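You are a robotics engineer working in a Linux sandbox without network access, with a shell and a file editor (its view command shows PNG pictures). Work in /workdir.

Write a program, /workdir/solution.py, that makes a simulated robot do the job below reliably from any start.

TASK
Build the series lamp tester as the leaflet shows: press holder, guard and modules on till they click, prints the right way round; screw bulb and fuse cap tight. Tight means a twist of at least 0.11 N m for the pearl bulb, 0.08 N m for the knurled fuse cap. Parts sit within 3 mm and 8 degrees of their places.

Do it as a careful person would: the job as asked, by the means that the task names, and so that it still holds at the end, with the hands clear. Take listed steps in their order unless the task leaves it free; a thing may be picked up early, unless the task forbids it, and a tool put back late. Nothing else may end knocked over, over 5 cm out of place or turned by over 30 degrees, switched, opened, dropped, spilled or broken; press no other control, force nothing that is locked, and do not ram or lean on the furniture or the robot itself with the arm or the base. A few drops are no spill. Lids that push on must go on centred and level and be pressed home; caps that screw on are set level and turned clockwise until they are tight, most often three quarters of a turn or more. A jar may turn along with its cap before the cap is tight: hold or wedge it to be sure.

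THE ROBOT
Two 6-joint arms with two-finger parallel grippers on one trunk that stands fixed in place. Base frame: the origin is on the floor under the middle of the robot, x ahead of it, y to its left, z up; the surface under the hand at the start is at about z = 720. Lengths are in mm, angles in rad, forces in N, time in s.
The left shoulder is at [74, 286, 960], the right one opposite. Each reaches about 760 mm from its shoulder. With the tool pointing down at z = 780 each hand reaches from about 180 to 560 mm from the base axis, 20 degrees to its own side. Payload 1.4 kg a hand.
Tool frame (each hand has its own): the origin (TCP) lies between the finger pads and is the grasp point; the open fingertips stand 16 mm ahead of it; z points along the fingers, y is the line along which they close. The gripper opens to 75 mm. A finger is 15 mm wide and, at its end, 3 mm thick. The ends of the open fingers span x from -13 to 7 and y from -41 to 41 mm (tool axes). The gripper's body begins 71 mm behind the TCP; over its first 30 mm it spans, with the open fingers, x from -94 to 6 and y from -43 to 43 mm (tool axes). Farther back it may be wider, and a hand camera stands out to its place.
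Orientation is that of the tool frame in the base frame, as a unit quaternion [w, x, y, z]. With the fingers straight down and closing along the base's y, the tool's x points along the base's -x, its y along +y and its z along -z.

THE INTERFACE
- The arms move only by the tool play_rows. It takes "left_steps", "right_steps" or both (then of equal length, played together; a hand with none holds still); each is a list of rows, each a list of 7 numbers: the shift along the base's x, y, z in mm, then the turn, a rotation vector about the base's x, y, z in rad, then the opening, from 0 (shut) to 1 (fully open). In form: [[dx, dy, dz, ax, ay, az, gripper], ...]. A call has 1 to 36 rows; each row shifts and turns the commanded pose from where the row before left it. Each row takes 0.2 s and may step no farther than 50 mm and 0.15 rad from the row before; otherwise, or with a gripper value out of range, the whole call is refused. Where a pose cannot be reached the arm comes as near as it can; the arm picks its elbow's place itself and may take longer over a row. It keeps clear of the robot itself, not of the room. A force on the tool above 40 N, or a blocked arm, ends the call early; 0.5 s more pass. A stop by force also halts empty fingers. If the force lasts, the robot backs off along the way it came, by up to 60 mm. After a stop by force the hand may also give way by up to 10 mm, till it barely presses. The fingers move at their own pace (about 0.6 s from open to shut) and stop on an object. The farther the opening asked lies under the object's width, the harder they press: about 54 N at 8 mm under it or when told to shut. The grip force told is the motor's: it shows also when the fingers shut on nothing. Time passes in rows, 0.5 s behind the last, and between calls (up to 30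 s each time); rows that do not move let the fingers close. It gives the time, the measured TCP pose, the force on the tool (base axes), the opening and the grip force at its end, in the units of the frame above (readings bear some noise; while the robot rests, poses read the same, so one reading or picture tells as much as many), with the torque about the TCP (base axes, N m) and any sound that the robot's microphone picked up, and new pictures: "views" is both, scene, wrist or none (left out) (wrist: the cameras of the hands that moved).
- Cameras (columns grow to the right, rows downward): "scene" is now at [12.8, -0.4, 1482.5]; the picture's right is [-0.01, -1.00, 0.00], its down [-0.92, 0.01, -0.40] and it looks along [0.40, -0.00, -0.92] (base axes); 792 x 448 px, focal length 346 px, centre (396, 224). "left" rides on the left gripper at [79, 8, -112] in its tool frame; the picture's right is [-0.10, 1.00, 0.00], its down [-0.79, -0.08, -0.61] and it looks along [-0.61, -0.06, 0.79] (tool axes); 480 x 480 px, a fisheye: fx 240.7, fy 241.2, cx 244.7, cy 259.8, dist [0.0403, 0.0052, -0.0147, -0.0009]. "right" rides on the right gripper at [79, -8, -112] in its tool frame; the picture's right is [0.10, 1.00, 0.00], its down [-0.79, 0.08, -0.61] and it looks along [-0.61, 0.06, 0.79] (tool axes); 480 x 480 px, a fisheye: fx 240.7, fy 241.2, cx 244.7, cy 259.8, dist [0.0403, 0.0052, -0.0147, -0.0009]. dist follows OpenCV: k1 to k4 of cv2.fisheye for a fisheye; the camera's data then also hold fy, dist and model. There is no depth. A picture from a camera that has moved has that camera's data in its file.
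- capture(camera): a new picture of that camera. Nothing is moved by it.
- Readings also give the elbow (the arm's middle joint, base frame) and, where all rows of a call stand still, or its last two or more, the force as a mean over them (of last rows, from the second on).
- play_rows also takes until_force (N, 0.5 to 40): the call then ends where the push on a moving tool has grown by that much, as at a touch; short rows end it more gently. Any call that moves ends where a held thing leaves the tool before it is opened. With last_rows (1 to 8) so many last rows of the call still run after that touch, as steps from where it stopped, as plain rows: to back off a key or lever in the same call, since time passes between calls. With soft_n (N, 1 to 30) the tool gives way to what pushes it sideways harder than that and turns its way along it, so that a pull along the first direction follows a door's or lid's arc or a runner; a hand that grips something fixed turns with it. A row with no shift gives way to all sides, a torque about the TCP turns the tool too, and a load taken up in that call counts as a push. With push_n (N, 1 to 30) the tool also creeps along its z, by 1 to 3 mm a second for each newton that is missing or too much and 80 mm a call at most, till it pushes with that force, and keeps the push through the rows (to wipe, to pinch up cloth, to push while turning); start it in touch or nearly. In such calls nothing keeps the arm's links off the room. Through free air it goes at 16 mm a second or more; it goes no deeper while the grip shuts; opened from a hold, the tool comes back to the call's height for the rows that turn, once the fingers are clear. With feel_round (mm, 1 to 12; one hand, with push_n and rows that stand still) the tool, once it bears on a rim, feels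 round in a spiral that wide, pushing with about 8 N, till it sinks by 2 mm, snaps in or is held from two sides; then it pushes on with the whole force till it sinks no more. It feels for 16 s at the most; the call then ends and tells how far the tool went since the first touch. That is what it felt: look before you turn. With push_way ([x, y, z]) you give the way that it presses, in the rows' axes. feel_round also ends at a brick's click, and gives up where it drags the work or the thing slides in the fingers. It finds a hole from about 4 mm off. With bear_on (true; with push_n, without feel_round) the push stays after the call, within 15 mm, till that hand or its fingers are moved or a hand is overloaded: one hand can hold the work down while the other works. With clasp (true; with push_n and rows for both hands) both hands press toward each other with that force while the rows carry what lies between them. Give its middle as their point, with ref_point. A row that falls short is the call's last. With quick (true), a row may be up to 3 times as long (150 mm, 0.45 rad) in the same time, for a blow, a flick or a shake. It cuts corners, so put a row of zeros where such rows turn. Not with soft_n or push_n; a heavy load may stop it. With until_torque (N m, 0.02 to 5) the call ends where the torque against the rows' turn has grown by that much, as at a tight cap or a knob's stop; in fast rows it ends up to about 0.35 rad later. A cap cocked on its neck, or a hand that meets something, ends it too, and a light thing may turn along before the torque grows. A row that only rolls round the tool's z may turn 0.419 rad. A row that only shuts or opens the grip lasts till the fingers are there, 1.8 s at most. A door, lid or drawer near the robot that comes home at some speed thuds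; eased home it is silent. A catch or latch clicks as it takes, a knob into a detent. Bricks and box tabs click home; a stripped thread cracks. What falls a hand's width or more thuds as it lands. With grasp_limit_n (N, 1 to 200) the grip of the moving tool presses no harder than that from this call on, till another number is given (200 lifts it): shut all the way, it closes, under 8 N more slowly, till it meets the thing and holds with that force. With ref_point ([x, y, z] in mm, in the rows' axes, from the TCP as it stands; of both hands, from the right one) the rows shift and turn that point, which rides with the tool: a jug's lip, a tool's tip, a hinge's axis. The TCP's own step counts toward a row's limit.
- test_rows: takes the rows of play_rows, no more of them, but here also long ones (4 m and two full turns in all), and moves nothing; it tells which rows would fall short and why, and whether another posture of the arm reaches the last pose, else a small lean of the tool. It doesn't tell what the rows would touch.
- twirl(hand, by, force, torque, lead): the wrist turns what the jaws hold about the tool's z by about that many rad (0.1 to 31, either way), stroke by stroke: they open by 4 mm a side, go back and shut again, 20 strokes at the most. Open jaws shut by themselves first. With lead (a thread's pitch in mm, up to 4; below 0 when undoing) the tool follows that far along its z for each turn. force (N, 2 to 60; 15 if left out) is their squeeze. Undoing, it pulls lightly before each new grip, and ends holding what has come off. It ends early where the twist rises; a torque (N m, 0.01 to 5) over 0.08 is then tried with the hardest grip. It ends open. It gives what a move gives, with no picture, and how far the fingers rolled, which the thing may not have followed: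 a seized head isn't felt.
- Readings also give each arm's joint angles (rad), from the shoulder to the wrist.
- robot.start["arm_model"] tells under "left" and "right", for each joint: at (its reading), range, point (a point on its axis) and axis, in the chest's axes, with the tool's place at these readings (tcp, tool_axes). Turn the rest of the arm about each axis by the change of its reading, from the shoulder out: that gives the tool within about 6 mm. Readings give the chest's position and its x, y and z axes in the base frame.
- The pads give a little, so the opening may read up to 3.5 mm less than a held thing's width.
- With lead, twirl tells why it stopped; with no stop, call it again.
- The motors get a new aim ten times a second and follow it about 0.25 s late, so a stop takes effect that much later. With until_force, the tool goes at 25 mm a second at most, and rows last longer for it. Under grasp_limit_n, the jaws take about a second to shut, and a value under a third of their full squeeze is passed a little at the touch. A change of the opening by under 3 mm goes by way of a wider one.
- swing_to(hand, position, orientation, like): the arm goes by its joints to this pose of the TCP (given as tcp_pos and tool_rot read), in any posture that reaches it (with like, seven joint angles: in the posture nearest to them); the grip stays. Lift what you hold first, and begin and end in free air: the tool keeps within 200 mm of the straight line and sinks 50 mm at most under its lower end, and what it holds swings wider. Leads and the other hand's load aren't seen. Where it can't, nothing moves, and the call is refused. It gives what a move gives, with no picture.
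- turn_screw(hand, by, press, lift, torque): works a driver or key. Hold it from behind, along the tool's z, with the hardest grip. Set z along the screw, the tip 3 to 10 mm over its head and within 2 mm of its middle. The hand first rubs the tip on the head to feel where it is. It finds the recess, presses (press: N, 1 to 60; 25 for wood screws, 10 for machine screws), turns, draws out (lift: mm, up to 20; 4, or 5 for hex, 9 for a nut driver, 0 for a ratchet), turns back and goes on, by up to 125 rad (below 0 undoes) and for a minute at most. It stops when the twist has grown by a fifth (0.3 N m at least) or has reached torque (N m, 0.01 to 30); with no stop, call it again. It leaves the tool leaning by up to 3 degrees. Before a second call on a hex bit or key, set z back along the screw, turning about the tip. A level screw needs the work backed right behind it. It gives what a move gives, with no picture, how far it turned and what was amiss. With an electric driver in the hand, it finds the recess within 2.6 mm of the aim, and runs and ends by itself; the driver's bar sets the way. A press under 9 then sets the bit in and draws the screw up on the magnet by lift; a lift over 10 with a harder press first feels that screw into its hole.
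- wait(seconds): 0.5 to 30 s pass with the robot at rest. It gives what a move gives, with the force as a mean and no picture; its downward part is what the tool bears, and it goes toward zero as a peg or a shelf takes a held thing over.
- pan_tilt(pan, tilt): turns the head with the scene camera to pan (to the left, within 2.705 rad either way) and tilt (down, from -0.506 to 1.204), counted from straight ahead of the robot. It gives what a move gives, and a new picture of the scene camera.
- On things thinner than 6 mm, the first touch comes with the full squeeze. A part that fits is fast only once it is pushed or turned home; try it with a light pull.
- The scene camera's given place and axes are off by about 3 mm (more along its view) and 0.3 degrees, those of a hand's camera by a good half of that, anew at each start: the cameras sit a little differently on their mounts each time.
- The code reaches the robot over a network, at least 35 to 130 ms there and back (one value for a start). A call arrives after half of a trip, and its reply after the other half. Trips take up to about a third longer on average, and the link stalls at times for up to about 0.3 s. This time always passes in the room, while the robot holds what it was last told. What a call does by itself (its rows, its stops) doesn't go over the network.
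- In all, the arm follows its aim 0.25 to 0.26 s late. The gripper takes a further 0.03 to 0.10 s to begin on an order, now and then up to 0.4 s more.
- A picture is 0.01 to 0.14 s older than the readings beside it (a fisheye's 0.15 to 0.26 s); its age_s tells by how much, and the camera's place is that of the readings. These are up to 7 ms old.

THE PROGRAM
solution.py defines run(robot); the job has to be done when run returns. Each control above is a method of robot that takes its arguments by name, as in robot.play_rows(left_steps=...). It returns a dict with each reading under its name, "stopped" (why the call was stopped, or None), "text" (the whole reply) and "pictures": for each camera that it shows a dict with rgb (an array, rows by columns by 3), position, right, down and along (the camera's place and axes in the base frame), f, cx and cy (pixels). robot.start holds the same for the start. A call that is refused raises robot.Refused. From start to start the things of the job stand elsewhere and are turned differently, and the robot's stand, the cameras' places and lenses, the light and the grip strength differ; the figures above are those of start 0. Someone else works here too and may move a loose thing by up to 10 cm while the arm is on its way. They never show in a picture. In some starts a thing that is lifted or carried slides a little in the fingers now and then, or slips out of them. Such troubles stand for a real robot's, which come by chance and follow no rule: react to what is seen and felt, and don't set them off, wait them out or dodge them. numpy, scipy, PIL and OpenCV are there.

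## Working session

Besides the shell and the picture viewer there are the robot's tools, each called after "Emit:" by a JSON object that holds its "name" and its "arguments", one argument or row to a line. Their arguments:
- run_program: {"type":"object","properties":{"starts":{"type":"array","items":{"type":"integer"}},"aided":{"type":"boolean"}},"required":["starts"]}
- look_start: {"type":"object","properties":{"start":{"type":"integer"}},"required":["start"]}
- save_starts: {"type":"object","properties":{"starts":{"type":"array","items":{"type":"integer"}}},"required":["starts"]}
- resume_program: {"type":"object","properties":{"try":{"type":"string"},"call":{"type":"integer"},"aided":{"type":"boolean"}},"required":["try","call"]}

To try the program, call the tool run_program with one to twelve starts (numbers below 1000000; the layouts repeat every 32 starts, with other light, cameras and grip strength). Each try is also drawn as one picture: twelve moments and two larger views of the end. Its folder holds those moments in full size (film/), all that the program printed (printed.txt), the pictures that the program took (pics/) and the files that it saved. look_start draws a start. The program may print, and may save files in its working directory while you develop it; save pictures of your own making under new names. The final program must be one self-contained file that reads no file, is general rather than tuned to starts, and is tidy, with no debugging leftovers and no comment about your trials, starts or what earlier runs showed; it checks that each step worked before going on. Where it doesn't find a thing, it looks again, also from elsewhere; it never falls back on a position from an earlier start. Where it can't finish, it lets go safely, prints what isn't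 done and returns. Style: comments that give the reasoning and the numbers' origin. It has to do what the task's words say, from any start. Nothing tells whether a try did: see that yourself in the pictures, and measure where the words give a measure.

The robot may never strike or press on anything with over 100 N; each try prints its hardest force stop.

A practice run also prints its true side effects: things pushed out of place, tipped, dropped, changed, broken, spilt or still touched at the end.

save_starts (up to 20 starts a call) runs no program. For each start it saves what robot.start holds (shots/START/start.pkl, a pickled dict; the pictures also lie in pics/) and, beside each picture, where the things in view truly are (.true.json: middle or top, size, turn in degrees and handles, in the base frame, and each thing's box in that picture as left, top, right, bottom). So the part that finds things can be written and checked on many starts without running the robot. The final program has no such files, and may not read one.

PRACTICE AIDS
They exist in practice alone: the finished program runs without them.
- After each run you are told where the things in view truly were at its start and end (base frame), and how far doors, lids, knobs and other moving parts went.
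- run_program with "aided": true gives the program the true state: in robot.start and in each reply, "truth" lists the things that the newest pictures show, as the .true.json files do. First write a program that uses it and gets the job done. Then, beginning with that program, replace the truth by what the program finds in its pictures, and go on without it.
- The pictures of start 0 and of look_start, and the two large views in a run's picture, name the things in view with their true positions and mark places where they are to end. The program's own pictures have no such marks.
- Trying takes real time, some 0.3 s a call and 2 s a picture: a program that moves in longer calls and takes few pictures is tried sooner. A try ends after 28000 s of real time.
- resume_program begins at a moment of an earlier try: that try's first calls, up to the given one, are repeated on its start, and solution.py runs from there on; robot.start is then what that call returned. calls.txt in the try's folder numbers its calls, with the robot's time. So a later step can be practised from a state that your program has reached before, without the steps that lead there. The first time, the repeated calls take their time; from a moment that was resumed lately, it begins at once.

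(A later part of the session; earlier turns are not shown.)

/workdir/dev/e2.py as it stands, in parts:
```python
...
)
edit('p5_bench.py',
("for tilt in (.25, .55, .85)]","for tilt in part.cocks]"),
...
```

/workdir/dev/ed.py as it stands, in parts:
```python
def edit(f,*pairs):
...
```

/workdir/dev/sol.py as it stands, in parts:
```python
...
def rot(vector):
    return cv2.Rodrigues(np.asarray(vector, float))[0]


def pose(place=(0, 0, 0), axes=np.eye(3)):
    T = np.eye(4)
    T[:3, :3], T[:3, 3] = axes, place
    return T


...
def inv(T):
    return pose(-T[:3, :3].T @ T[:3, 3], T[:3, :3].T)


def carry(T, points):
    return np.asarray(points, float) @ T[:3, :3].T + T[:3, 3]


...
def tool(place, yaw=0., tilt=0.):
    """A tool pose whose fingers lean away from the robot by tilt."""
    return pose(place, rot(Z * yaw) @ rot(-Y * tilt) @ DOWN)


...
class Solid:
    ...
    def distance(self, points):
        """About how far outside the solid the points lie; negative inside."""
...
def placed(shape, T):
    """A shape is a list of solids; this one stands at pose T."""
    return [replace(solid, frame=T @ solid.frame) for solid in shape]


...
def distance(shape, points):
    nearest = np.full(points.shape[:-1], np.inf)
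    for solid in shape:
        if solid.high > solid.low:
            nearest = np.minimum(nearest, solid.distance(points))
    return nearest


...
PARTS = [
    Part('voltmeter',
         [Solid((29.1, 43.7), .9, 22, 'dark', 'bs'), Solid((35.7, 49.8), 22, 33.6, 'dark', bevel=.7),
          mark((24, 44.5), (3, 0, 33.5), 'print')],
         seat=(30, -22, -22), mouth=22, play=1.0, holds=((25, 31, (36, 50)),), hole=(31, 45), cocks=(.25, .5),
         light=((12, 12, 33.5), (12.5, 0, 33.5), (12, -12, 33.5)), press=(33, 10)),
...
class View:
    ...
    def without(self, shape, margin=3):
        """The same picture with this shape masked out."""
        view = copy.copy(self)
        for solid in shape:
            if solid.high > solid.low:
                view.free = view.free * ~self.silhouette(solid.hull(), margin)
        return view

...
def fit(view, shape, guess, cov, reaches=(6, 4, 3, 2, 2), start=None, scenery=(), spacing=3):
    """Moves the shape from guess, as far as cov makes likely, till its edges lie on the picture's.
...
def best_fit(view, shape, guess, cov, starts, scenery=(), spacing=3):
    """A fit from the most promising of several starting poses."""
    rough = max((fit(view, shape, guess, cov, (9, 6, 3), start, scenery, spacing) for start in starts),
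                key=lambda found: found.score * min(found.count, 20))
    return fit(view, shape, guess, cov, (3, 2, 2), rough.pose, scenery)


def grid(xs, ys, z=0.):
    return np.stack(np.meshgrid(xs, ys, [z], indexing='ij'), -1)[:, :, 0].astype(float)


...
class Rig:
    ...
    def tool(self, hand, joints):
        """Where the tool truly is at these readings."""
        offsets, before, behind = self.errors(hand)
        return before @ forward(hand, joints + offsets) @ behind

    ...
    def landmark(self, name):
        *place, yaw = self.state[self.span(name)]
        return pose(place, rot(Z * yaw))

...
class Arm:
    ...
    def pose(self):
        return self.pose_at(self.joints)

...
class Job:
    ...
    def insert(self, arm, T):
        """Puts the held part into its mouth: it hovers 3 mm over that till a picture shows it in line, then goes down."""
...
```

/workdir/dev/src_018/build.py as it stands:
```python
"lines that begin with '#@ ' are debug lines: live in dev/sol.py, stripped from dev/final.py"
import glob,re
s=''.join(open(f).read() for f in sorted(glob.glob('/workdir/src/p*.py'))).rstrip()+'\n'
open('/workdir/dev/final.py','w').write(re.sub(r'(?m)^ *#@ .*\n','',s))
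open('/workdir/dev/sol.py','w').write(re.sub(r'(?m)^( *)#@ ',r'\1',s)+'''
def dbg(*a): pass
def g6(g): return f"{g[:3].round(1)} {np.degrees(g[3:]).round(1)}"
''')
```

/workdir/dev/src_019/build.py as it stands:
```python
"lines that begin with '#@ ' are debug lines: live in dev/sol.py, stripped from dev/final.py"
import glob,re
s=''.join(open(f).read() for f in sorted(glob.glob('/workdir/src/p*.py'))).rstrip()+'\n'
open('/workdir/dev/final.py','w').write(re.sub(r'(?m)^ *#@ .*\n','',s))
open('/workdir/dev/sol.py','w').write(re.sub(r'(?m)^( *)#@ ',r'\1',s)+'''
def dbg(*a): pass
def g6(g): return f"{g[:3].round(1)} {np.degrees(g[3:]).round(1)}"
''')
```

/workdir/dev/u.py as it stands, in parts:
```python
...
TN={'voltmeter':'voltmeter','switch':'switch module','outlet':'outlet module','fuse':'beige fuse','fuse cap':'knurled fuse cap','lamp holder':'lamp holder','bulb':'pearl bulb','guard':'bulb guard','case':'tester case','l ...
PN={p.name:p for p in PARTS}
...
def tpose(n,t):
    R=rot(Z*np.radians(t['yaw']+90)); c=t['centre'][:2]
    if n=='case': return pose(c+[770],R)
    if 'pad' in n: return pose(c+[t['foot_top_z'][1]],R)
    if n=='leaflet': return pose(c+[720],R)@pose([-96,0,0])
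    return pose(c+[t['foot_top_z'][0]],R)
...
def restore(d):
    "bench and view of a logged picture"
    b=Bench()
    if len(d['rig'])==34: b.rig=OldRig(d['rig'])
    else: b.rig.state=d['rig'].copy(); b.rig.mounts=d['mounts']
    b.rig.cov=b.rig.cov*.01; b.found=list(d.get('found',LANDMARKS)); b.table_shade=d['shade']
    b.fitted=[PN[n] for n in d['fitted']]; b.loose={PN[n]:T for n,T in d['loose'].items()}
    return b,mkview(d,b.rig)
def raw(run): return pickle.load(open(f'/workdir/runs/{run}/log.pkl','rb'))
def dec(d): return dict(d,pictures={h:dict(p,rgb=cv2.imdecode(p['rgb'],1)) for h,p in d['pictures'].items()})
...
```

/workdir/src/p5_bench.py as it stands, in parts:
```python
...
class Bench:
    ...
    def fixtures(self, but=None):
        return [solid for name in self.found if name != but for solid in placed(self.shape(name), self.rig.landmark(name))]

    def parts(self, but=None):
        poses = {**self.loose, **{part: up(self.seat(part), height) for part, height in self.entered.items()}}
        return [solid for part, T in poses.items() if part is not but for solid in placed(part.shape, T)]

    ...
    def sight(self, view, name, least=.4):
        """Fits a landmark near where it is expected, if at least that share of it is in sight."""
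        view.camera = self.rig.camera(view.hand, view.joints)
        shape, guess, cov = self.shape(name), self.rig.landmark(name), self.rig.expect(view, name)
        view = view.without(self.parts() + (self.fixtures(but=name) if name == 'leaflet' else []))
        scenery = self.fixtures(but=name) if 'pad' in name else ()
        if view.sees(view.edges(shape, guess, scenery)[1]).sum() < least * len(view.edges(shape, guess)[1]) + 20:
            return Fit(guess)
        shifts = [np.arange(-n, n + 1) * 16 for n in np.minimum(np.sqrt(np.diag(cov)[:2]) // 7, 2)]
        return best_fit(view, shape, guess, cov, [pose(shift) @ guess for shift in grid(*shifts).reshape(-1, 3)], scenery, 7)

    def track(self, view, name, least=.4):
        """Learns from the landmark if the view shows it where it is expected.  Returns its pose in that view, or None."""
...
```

View /workdir/v/a.png

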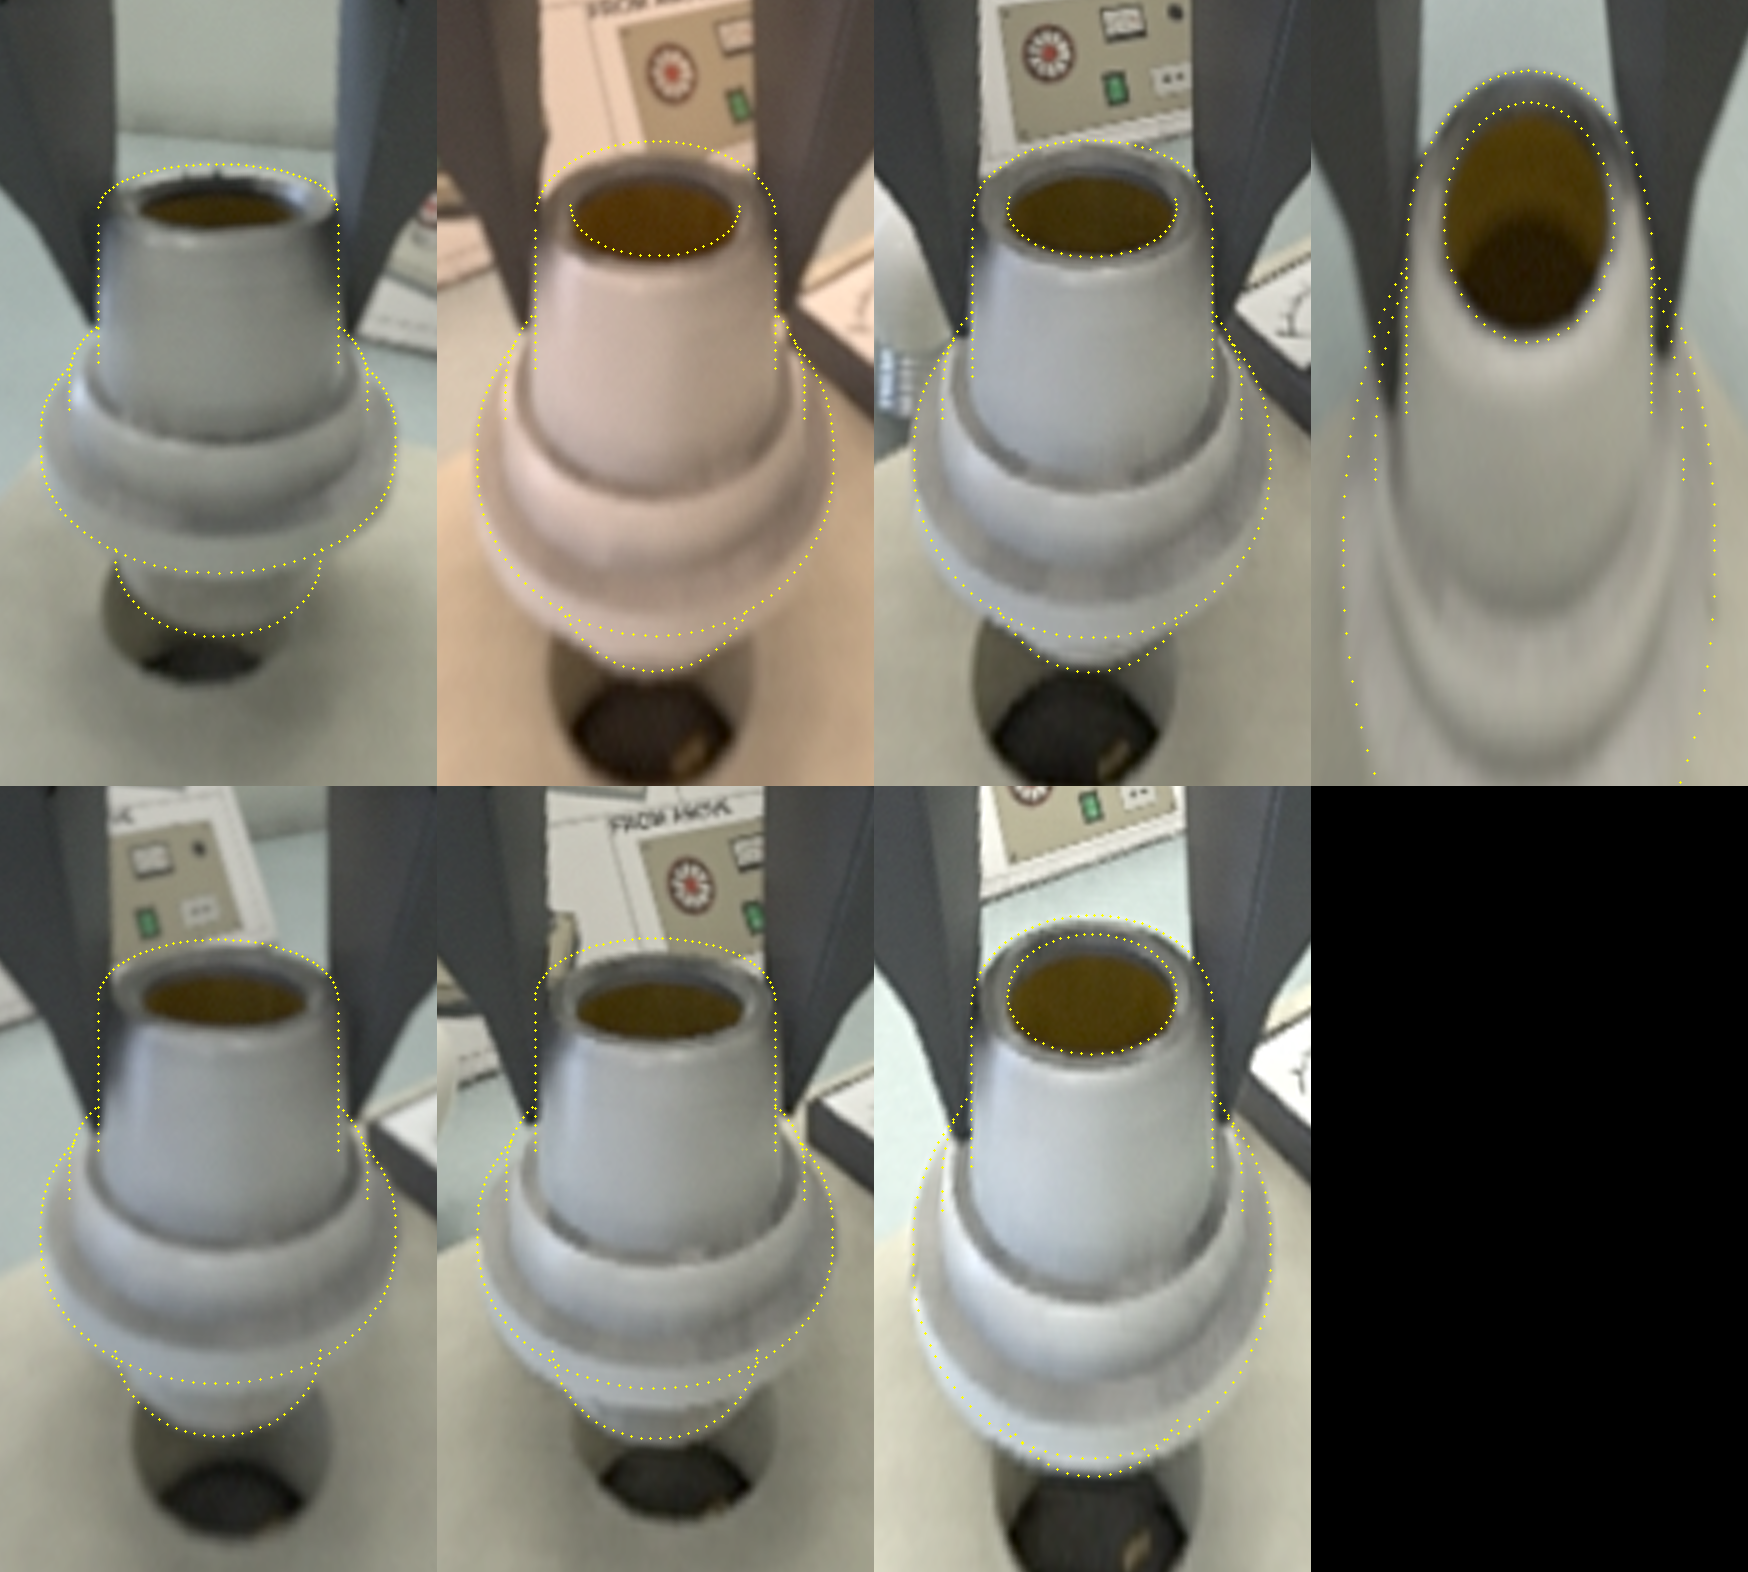

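View /workdir/v/b.png

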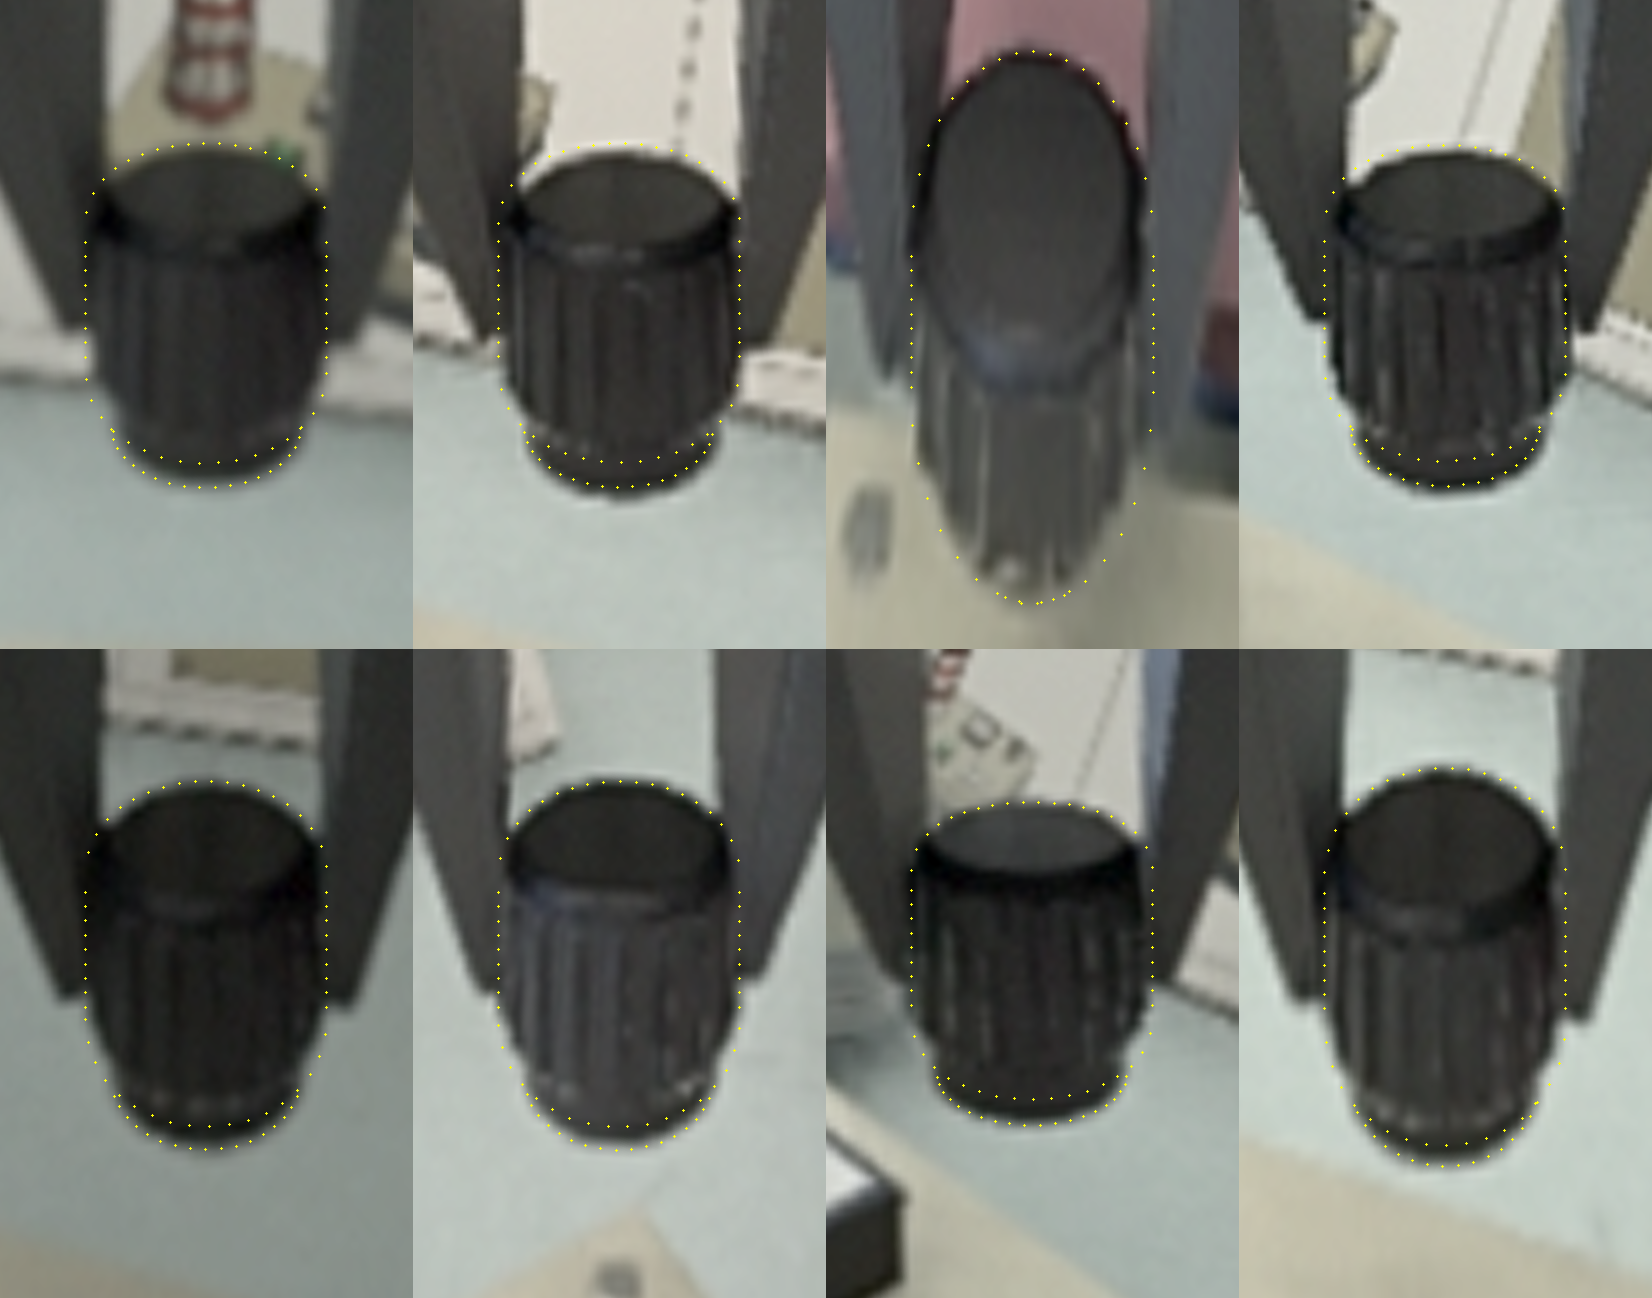

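View /workdir/v/c.png

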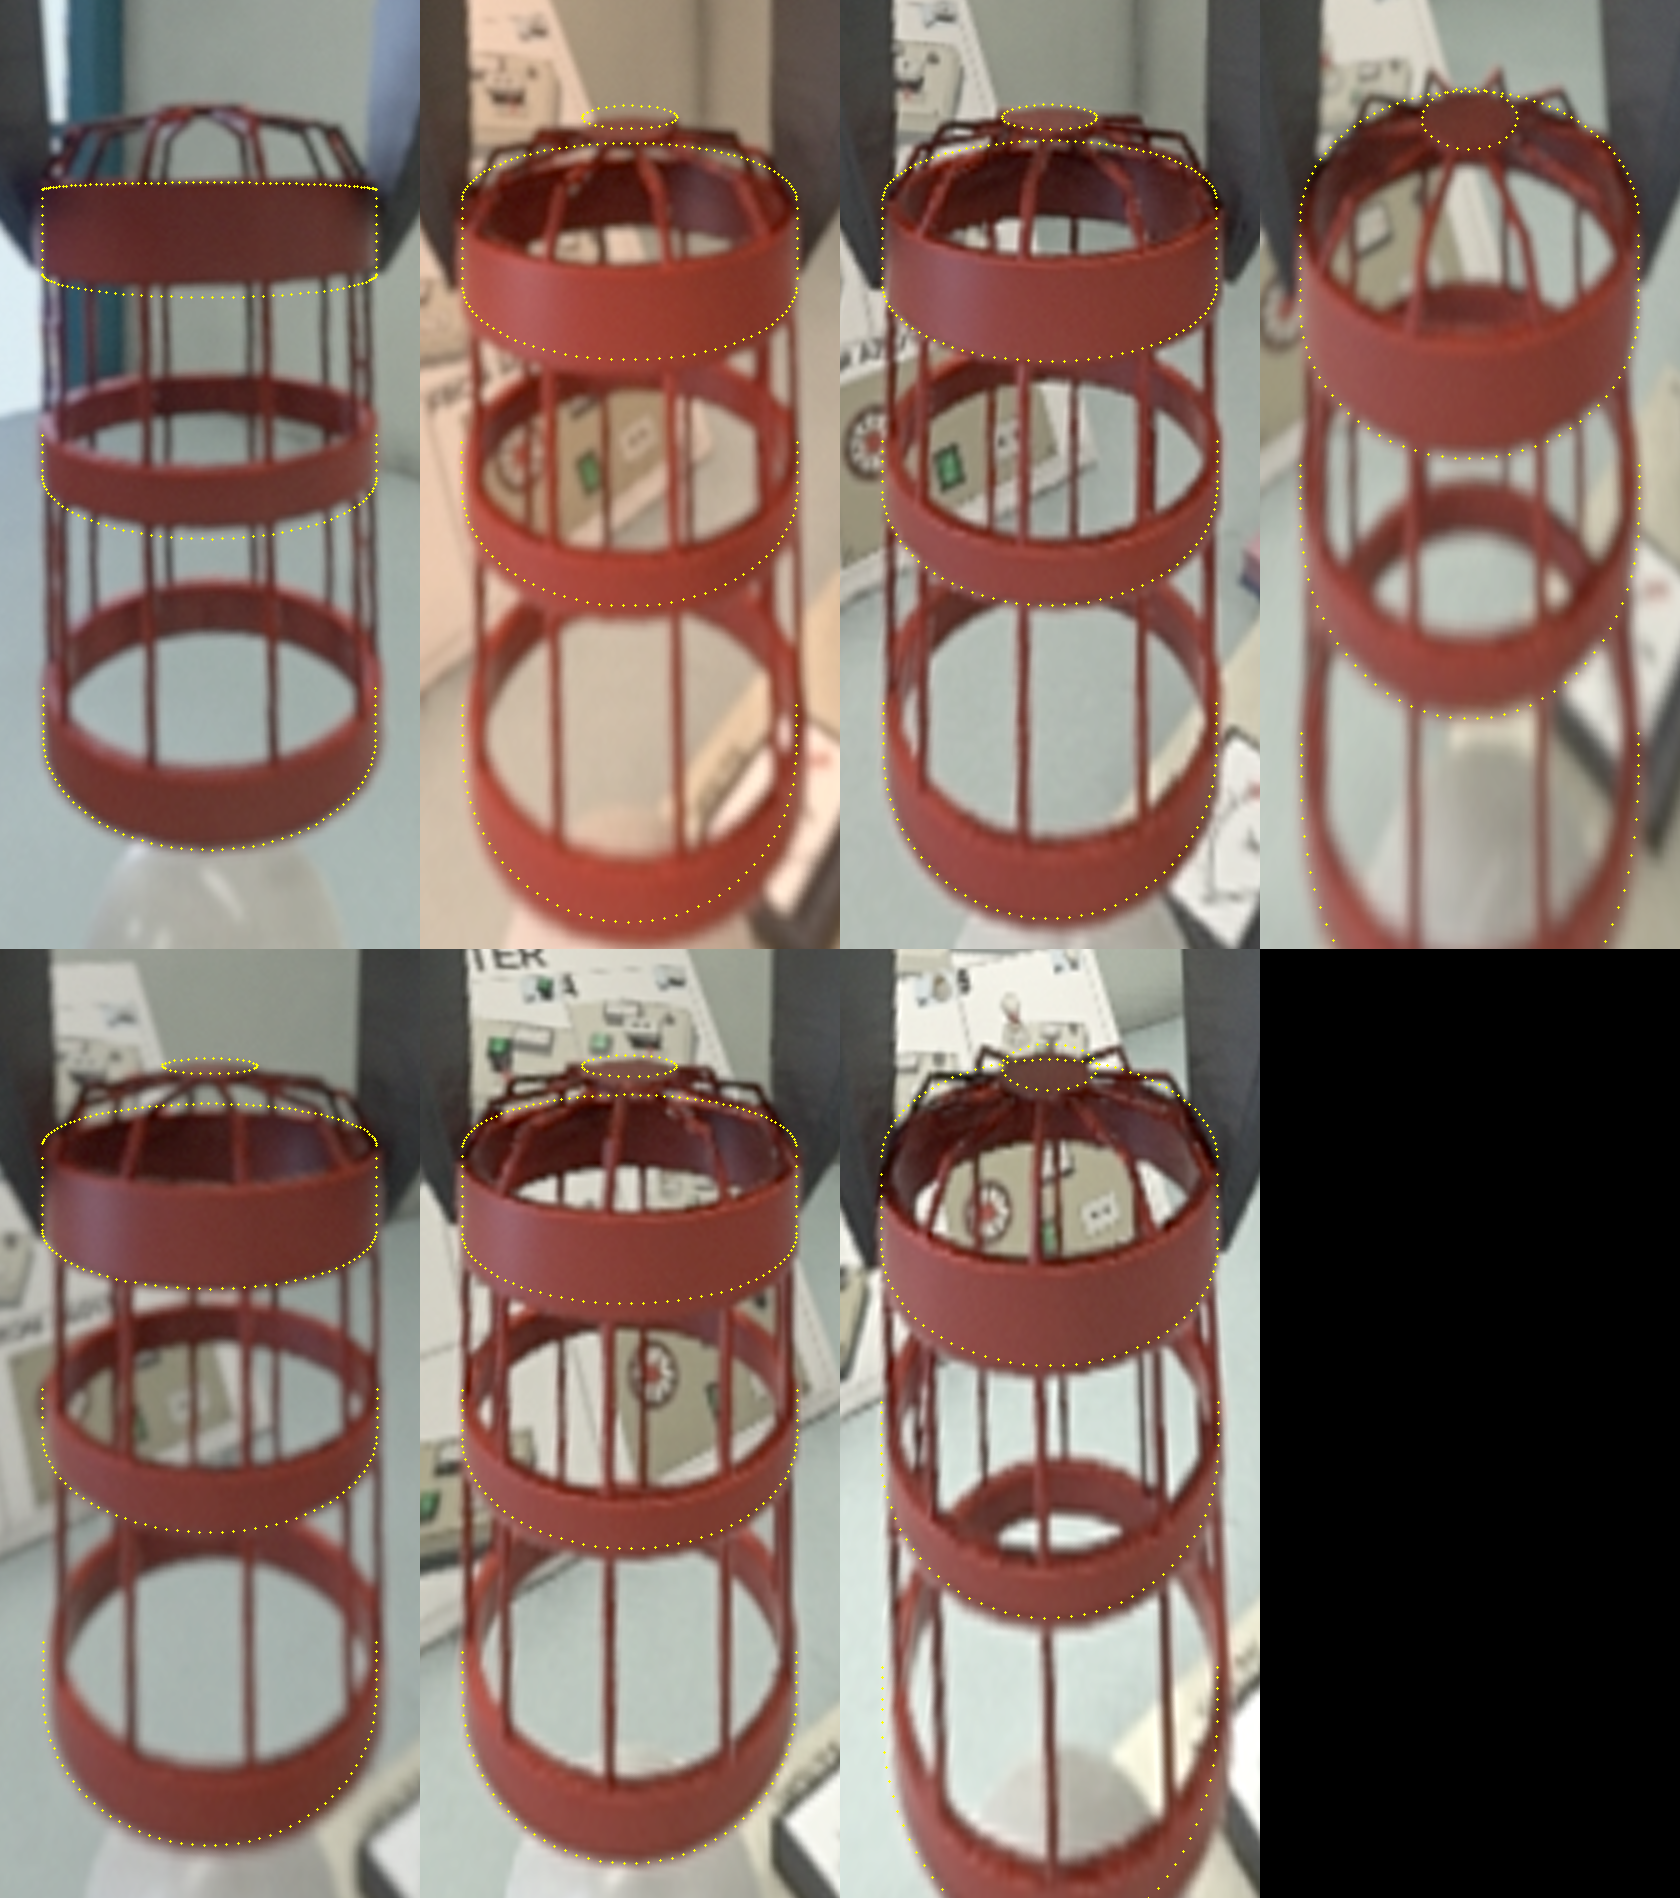

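```bash
cd /workdir; export OPENBLAS_NUM_THREADS=1; cat dev/ed.py; python3 - <<'E'
import sys; sys.path.insert(0,'dev')
from ed import edit
edit('p5_bench.py',("""        return best_fit(view, shape, guess, cov, [pose(shift) @ guess for shift in grid(*shifts).reshape(-1, 3)], scenery, 7)
""","""        rough = best_fit(view, shape, guess, cov, [pose(shift) @ guess for shift in grid(*shifts).reshape(-1, 3)], scenery, 7)
        # A side that is seen edge-on has its lower edge close beside the fainter upper one, and a fit may catch on that.
        hops = [fit(view, shape, guess, cov, (3, 2, 2), pose(4 * hop) @ rough.pose, scenery) for hop in (X, Y, -X, -Y)]
        return max([rough] + hops, key=lambda found: found.score)
"""))
E
python3 src/build.py; cd dev; cat > ds2.py <<'E'
# samples for the bundle fit: (part, view, T, exact, scenery)
from u import *
out=[]
for f in sorted(glob.glob('/workdir/runs/020_*/log.pkl')+glob.glob('/workdir/runs/019_*/log.pkl')):
    run=f.split('/')[-2]; log=raw(run); tr={}; count={}
    for k,d in enumerate(log[:-1]):
        for t in d.get('truth') or []: tr[t['name']]=t
        if not d['pictures'] or d['tag'] not in('insert','check','approach','fetch') or (log[k+1]['pictures'] and log[k+1]['tag']==d['tag']): continue
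        b,v=restore(dec(d)); h=d['hand']; b.entered={PN[n]:x for n,x in d.get('entered',{}).items()}
        P=b.rig.tool(h,v.joints); C=tpose('case',tr['tester case'])
        near=min(PARTS,key=lambda p: np.linalg.norm(carry(b.rig.landmark('case')@inv(C),tr[TN[p.name]]['centre'])-P[:3,3]-P[:3,2]*(10 if d['tag'] in('insert','fetch') else 65)) if TN[p.name] in tr else 1e9)
        t=tr[TN[near.name]]; key=near.name,d['tag']; count[key]=count.get(key,0)+1
        if t['tilt']>2 or count[key]>2: continue
        w=v.without(placed(near.shape,P@d['held'][h][1]),6) if h in d['held'] else v
        case=b.track(w,'case',.15); exact=case is not None and d['tag'] in('insert','check')
        v.camera=w.camera
        if case is None: case=b.rig.landmark('case')
        T=case@inv(C)@pose(t['centre'],rot(Z*np.radians(t['yaw']+90)))@pose(-Z*t['size'][2]/2)
        if not exact and d['tag'] in('approach','fetch'): T[2,3]=t['foot_top_z'][0]
        b.fitted=[p for p in b.fitted if p is not near]; b.entered={}
        sc=[s for s in b.fixtures()+b.parts(but=near) if s.distance(carry(T,near.middle))<90]
        out.append(dict(part=near.name,run=run,k=k,tag=d['tag'],T=T,exact=exact,scenery=sc,pic=d['pictures'][h],hand=h,joints=v.joints,camera=v.camera,free=np.packbits(v.free),tilt=t['tilt']))
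    print(run,len(out),flush=True)
pickle.dump(out,open('ds2.pkl','wb'))
E
timeout 560 python3 ds2.py
```

```text
def edit(f,*pairs):
    p='/workdir/src/'+f; s=open(p).read()
    for a,b in pairs:
        if isinstance(a,tuple):
            i=s.index(a[0]); j=s.index(a[1],i); s=s[:i]+b+s[j:]
        else:
            assert s.count(a)==1,(f,a,s.count(a)); s=s.replace(a,b)
    open(p,'w').write(s)
019_start68 14
019_start69 24
019_start70 38
019_start75 40
019_start85 45
020_start105 89
020_start107 131
020_start109 175
020_start110 220
020_start111 262
020_start115 290
020_start123 334
020_start96 377
```

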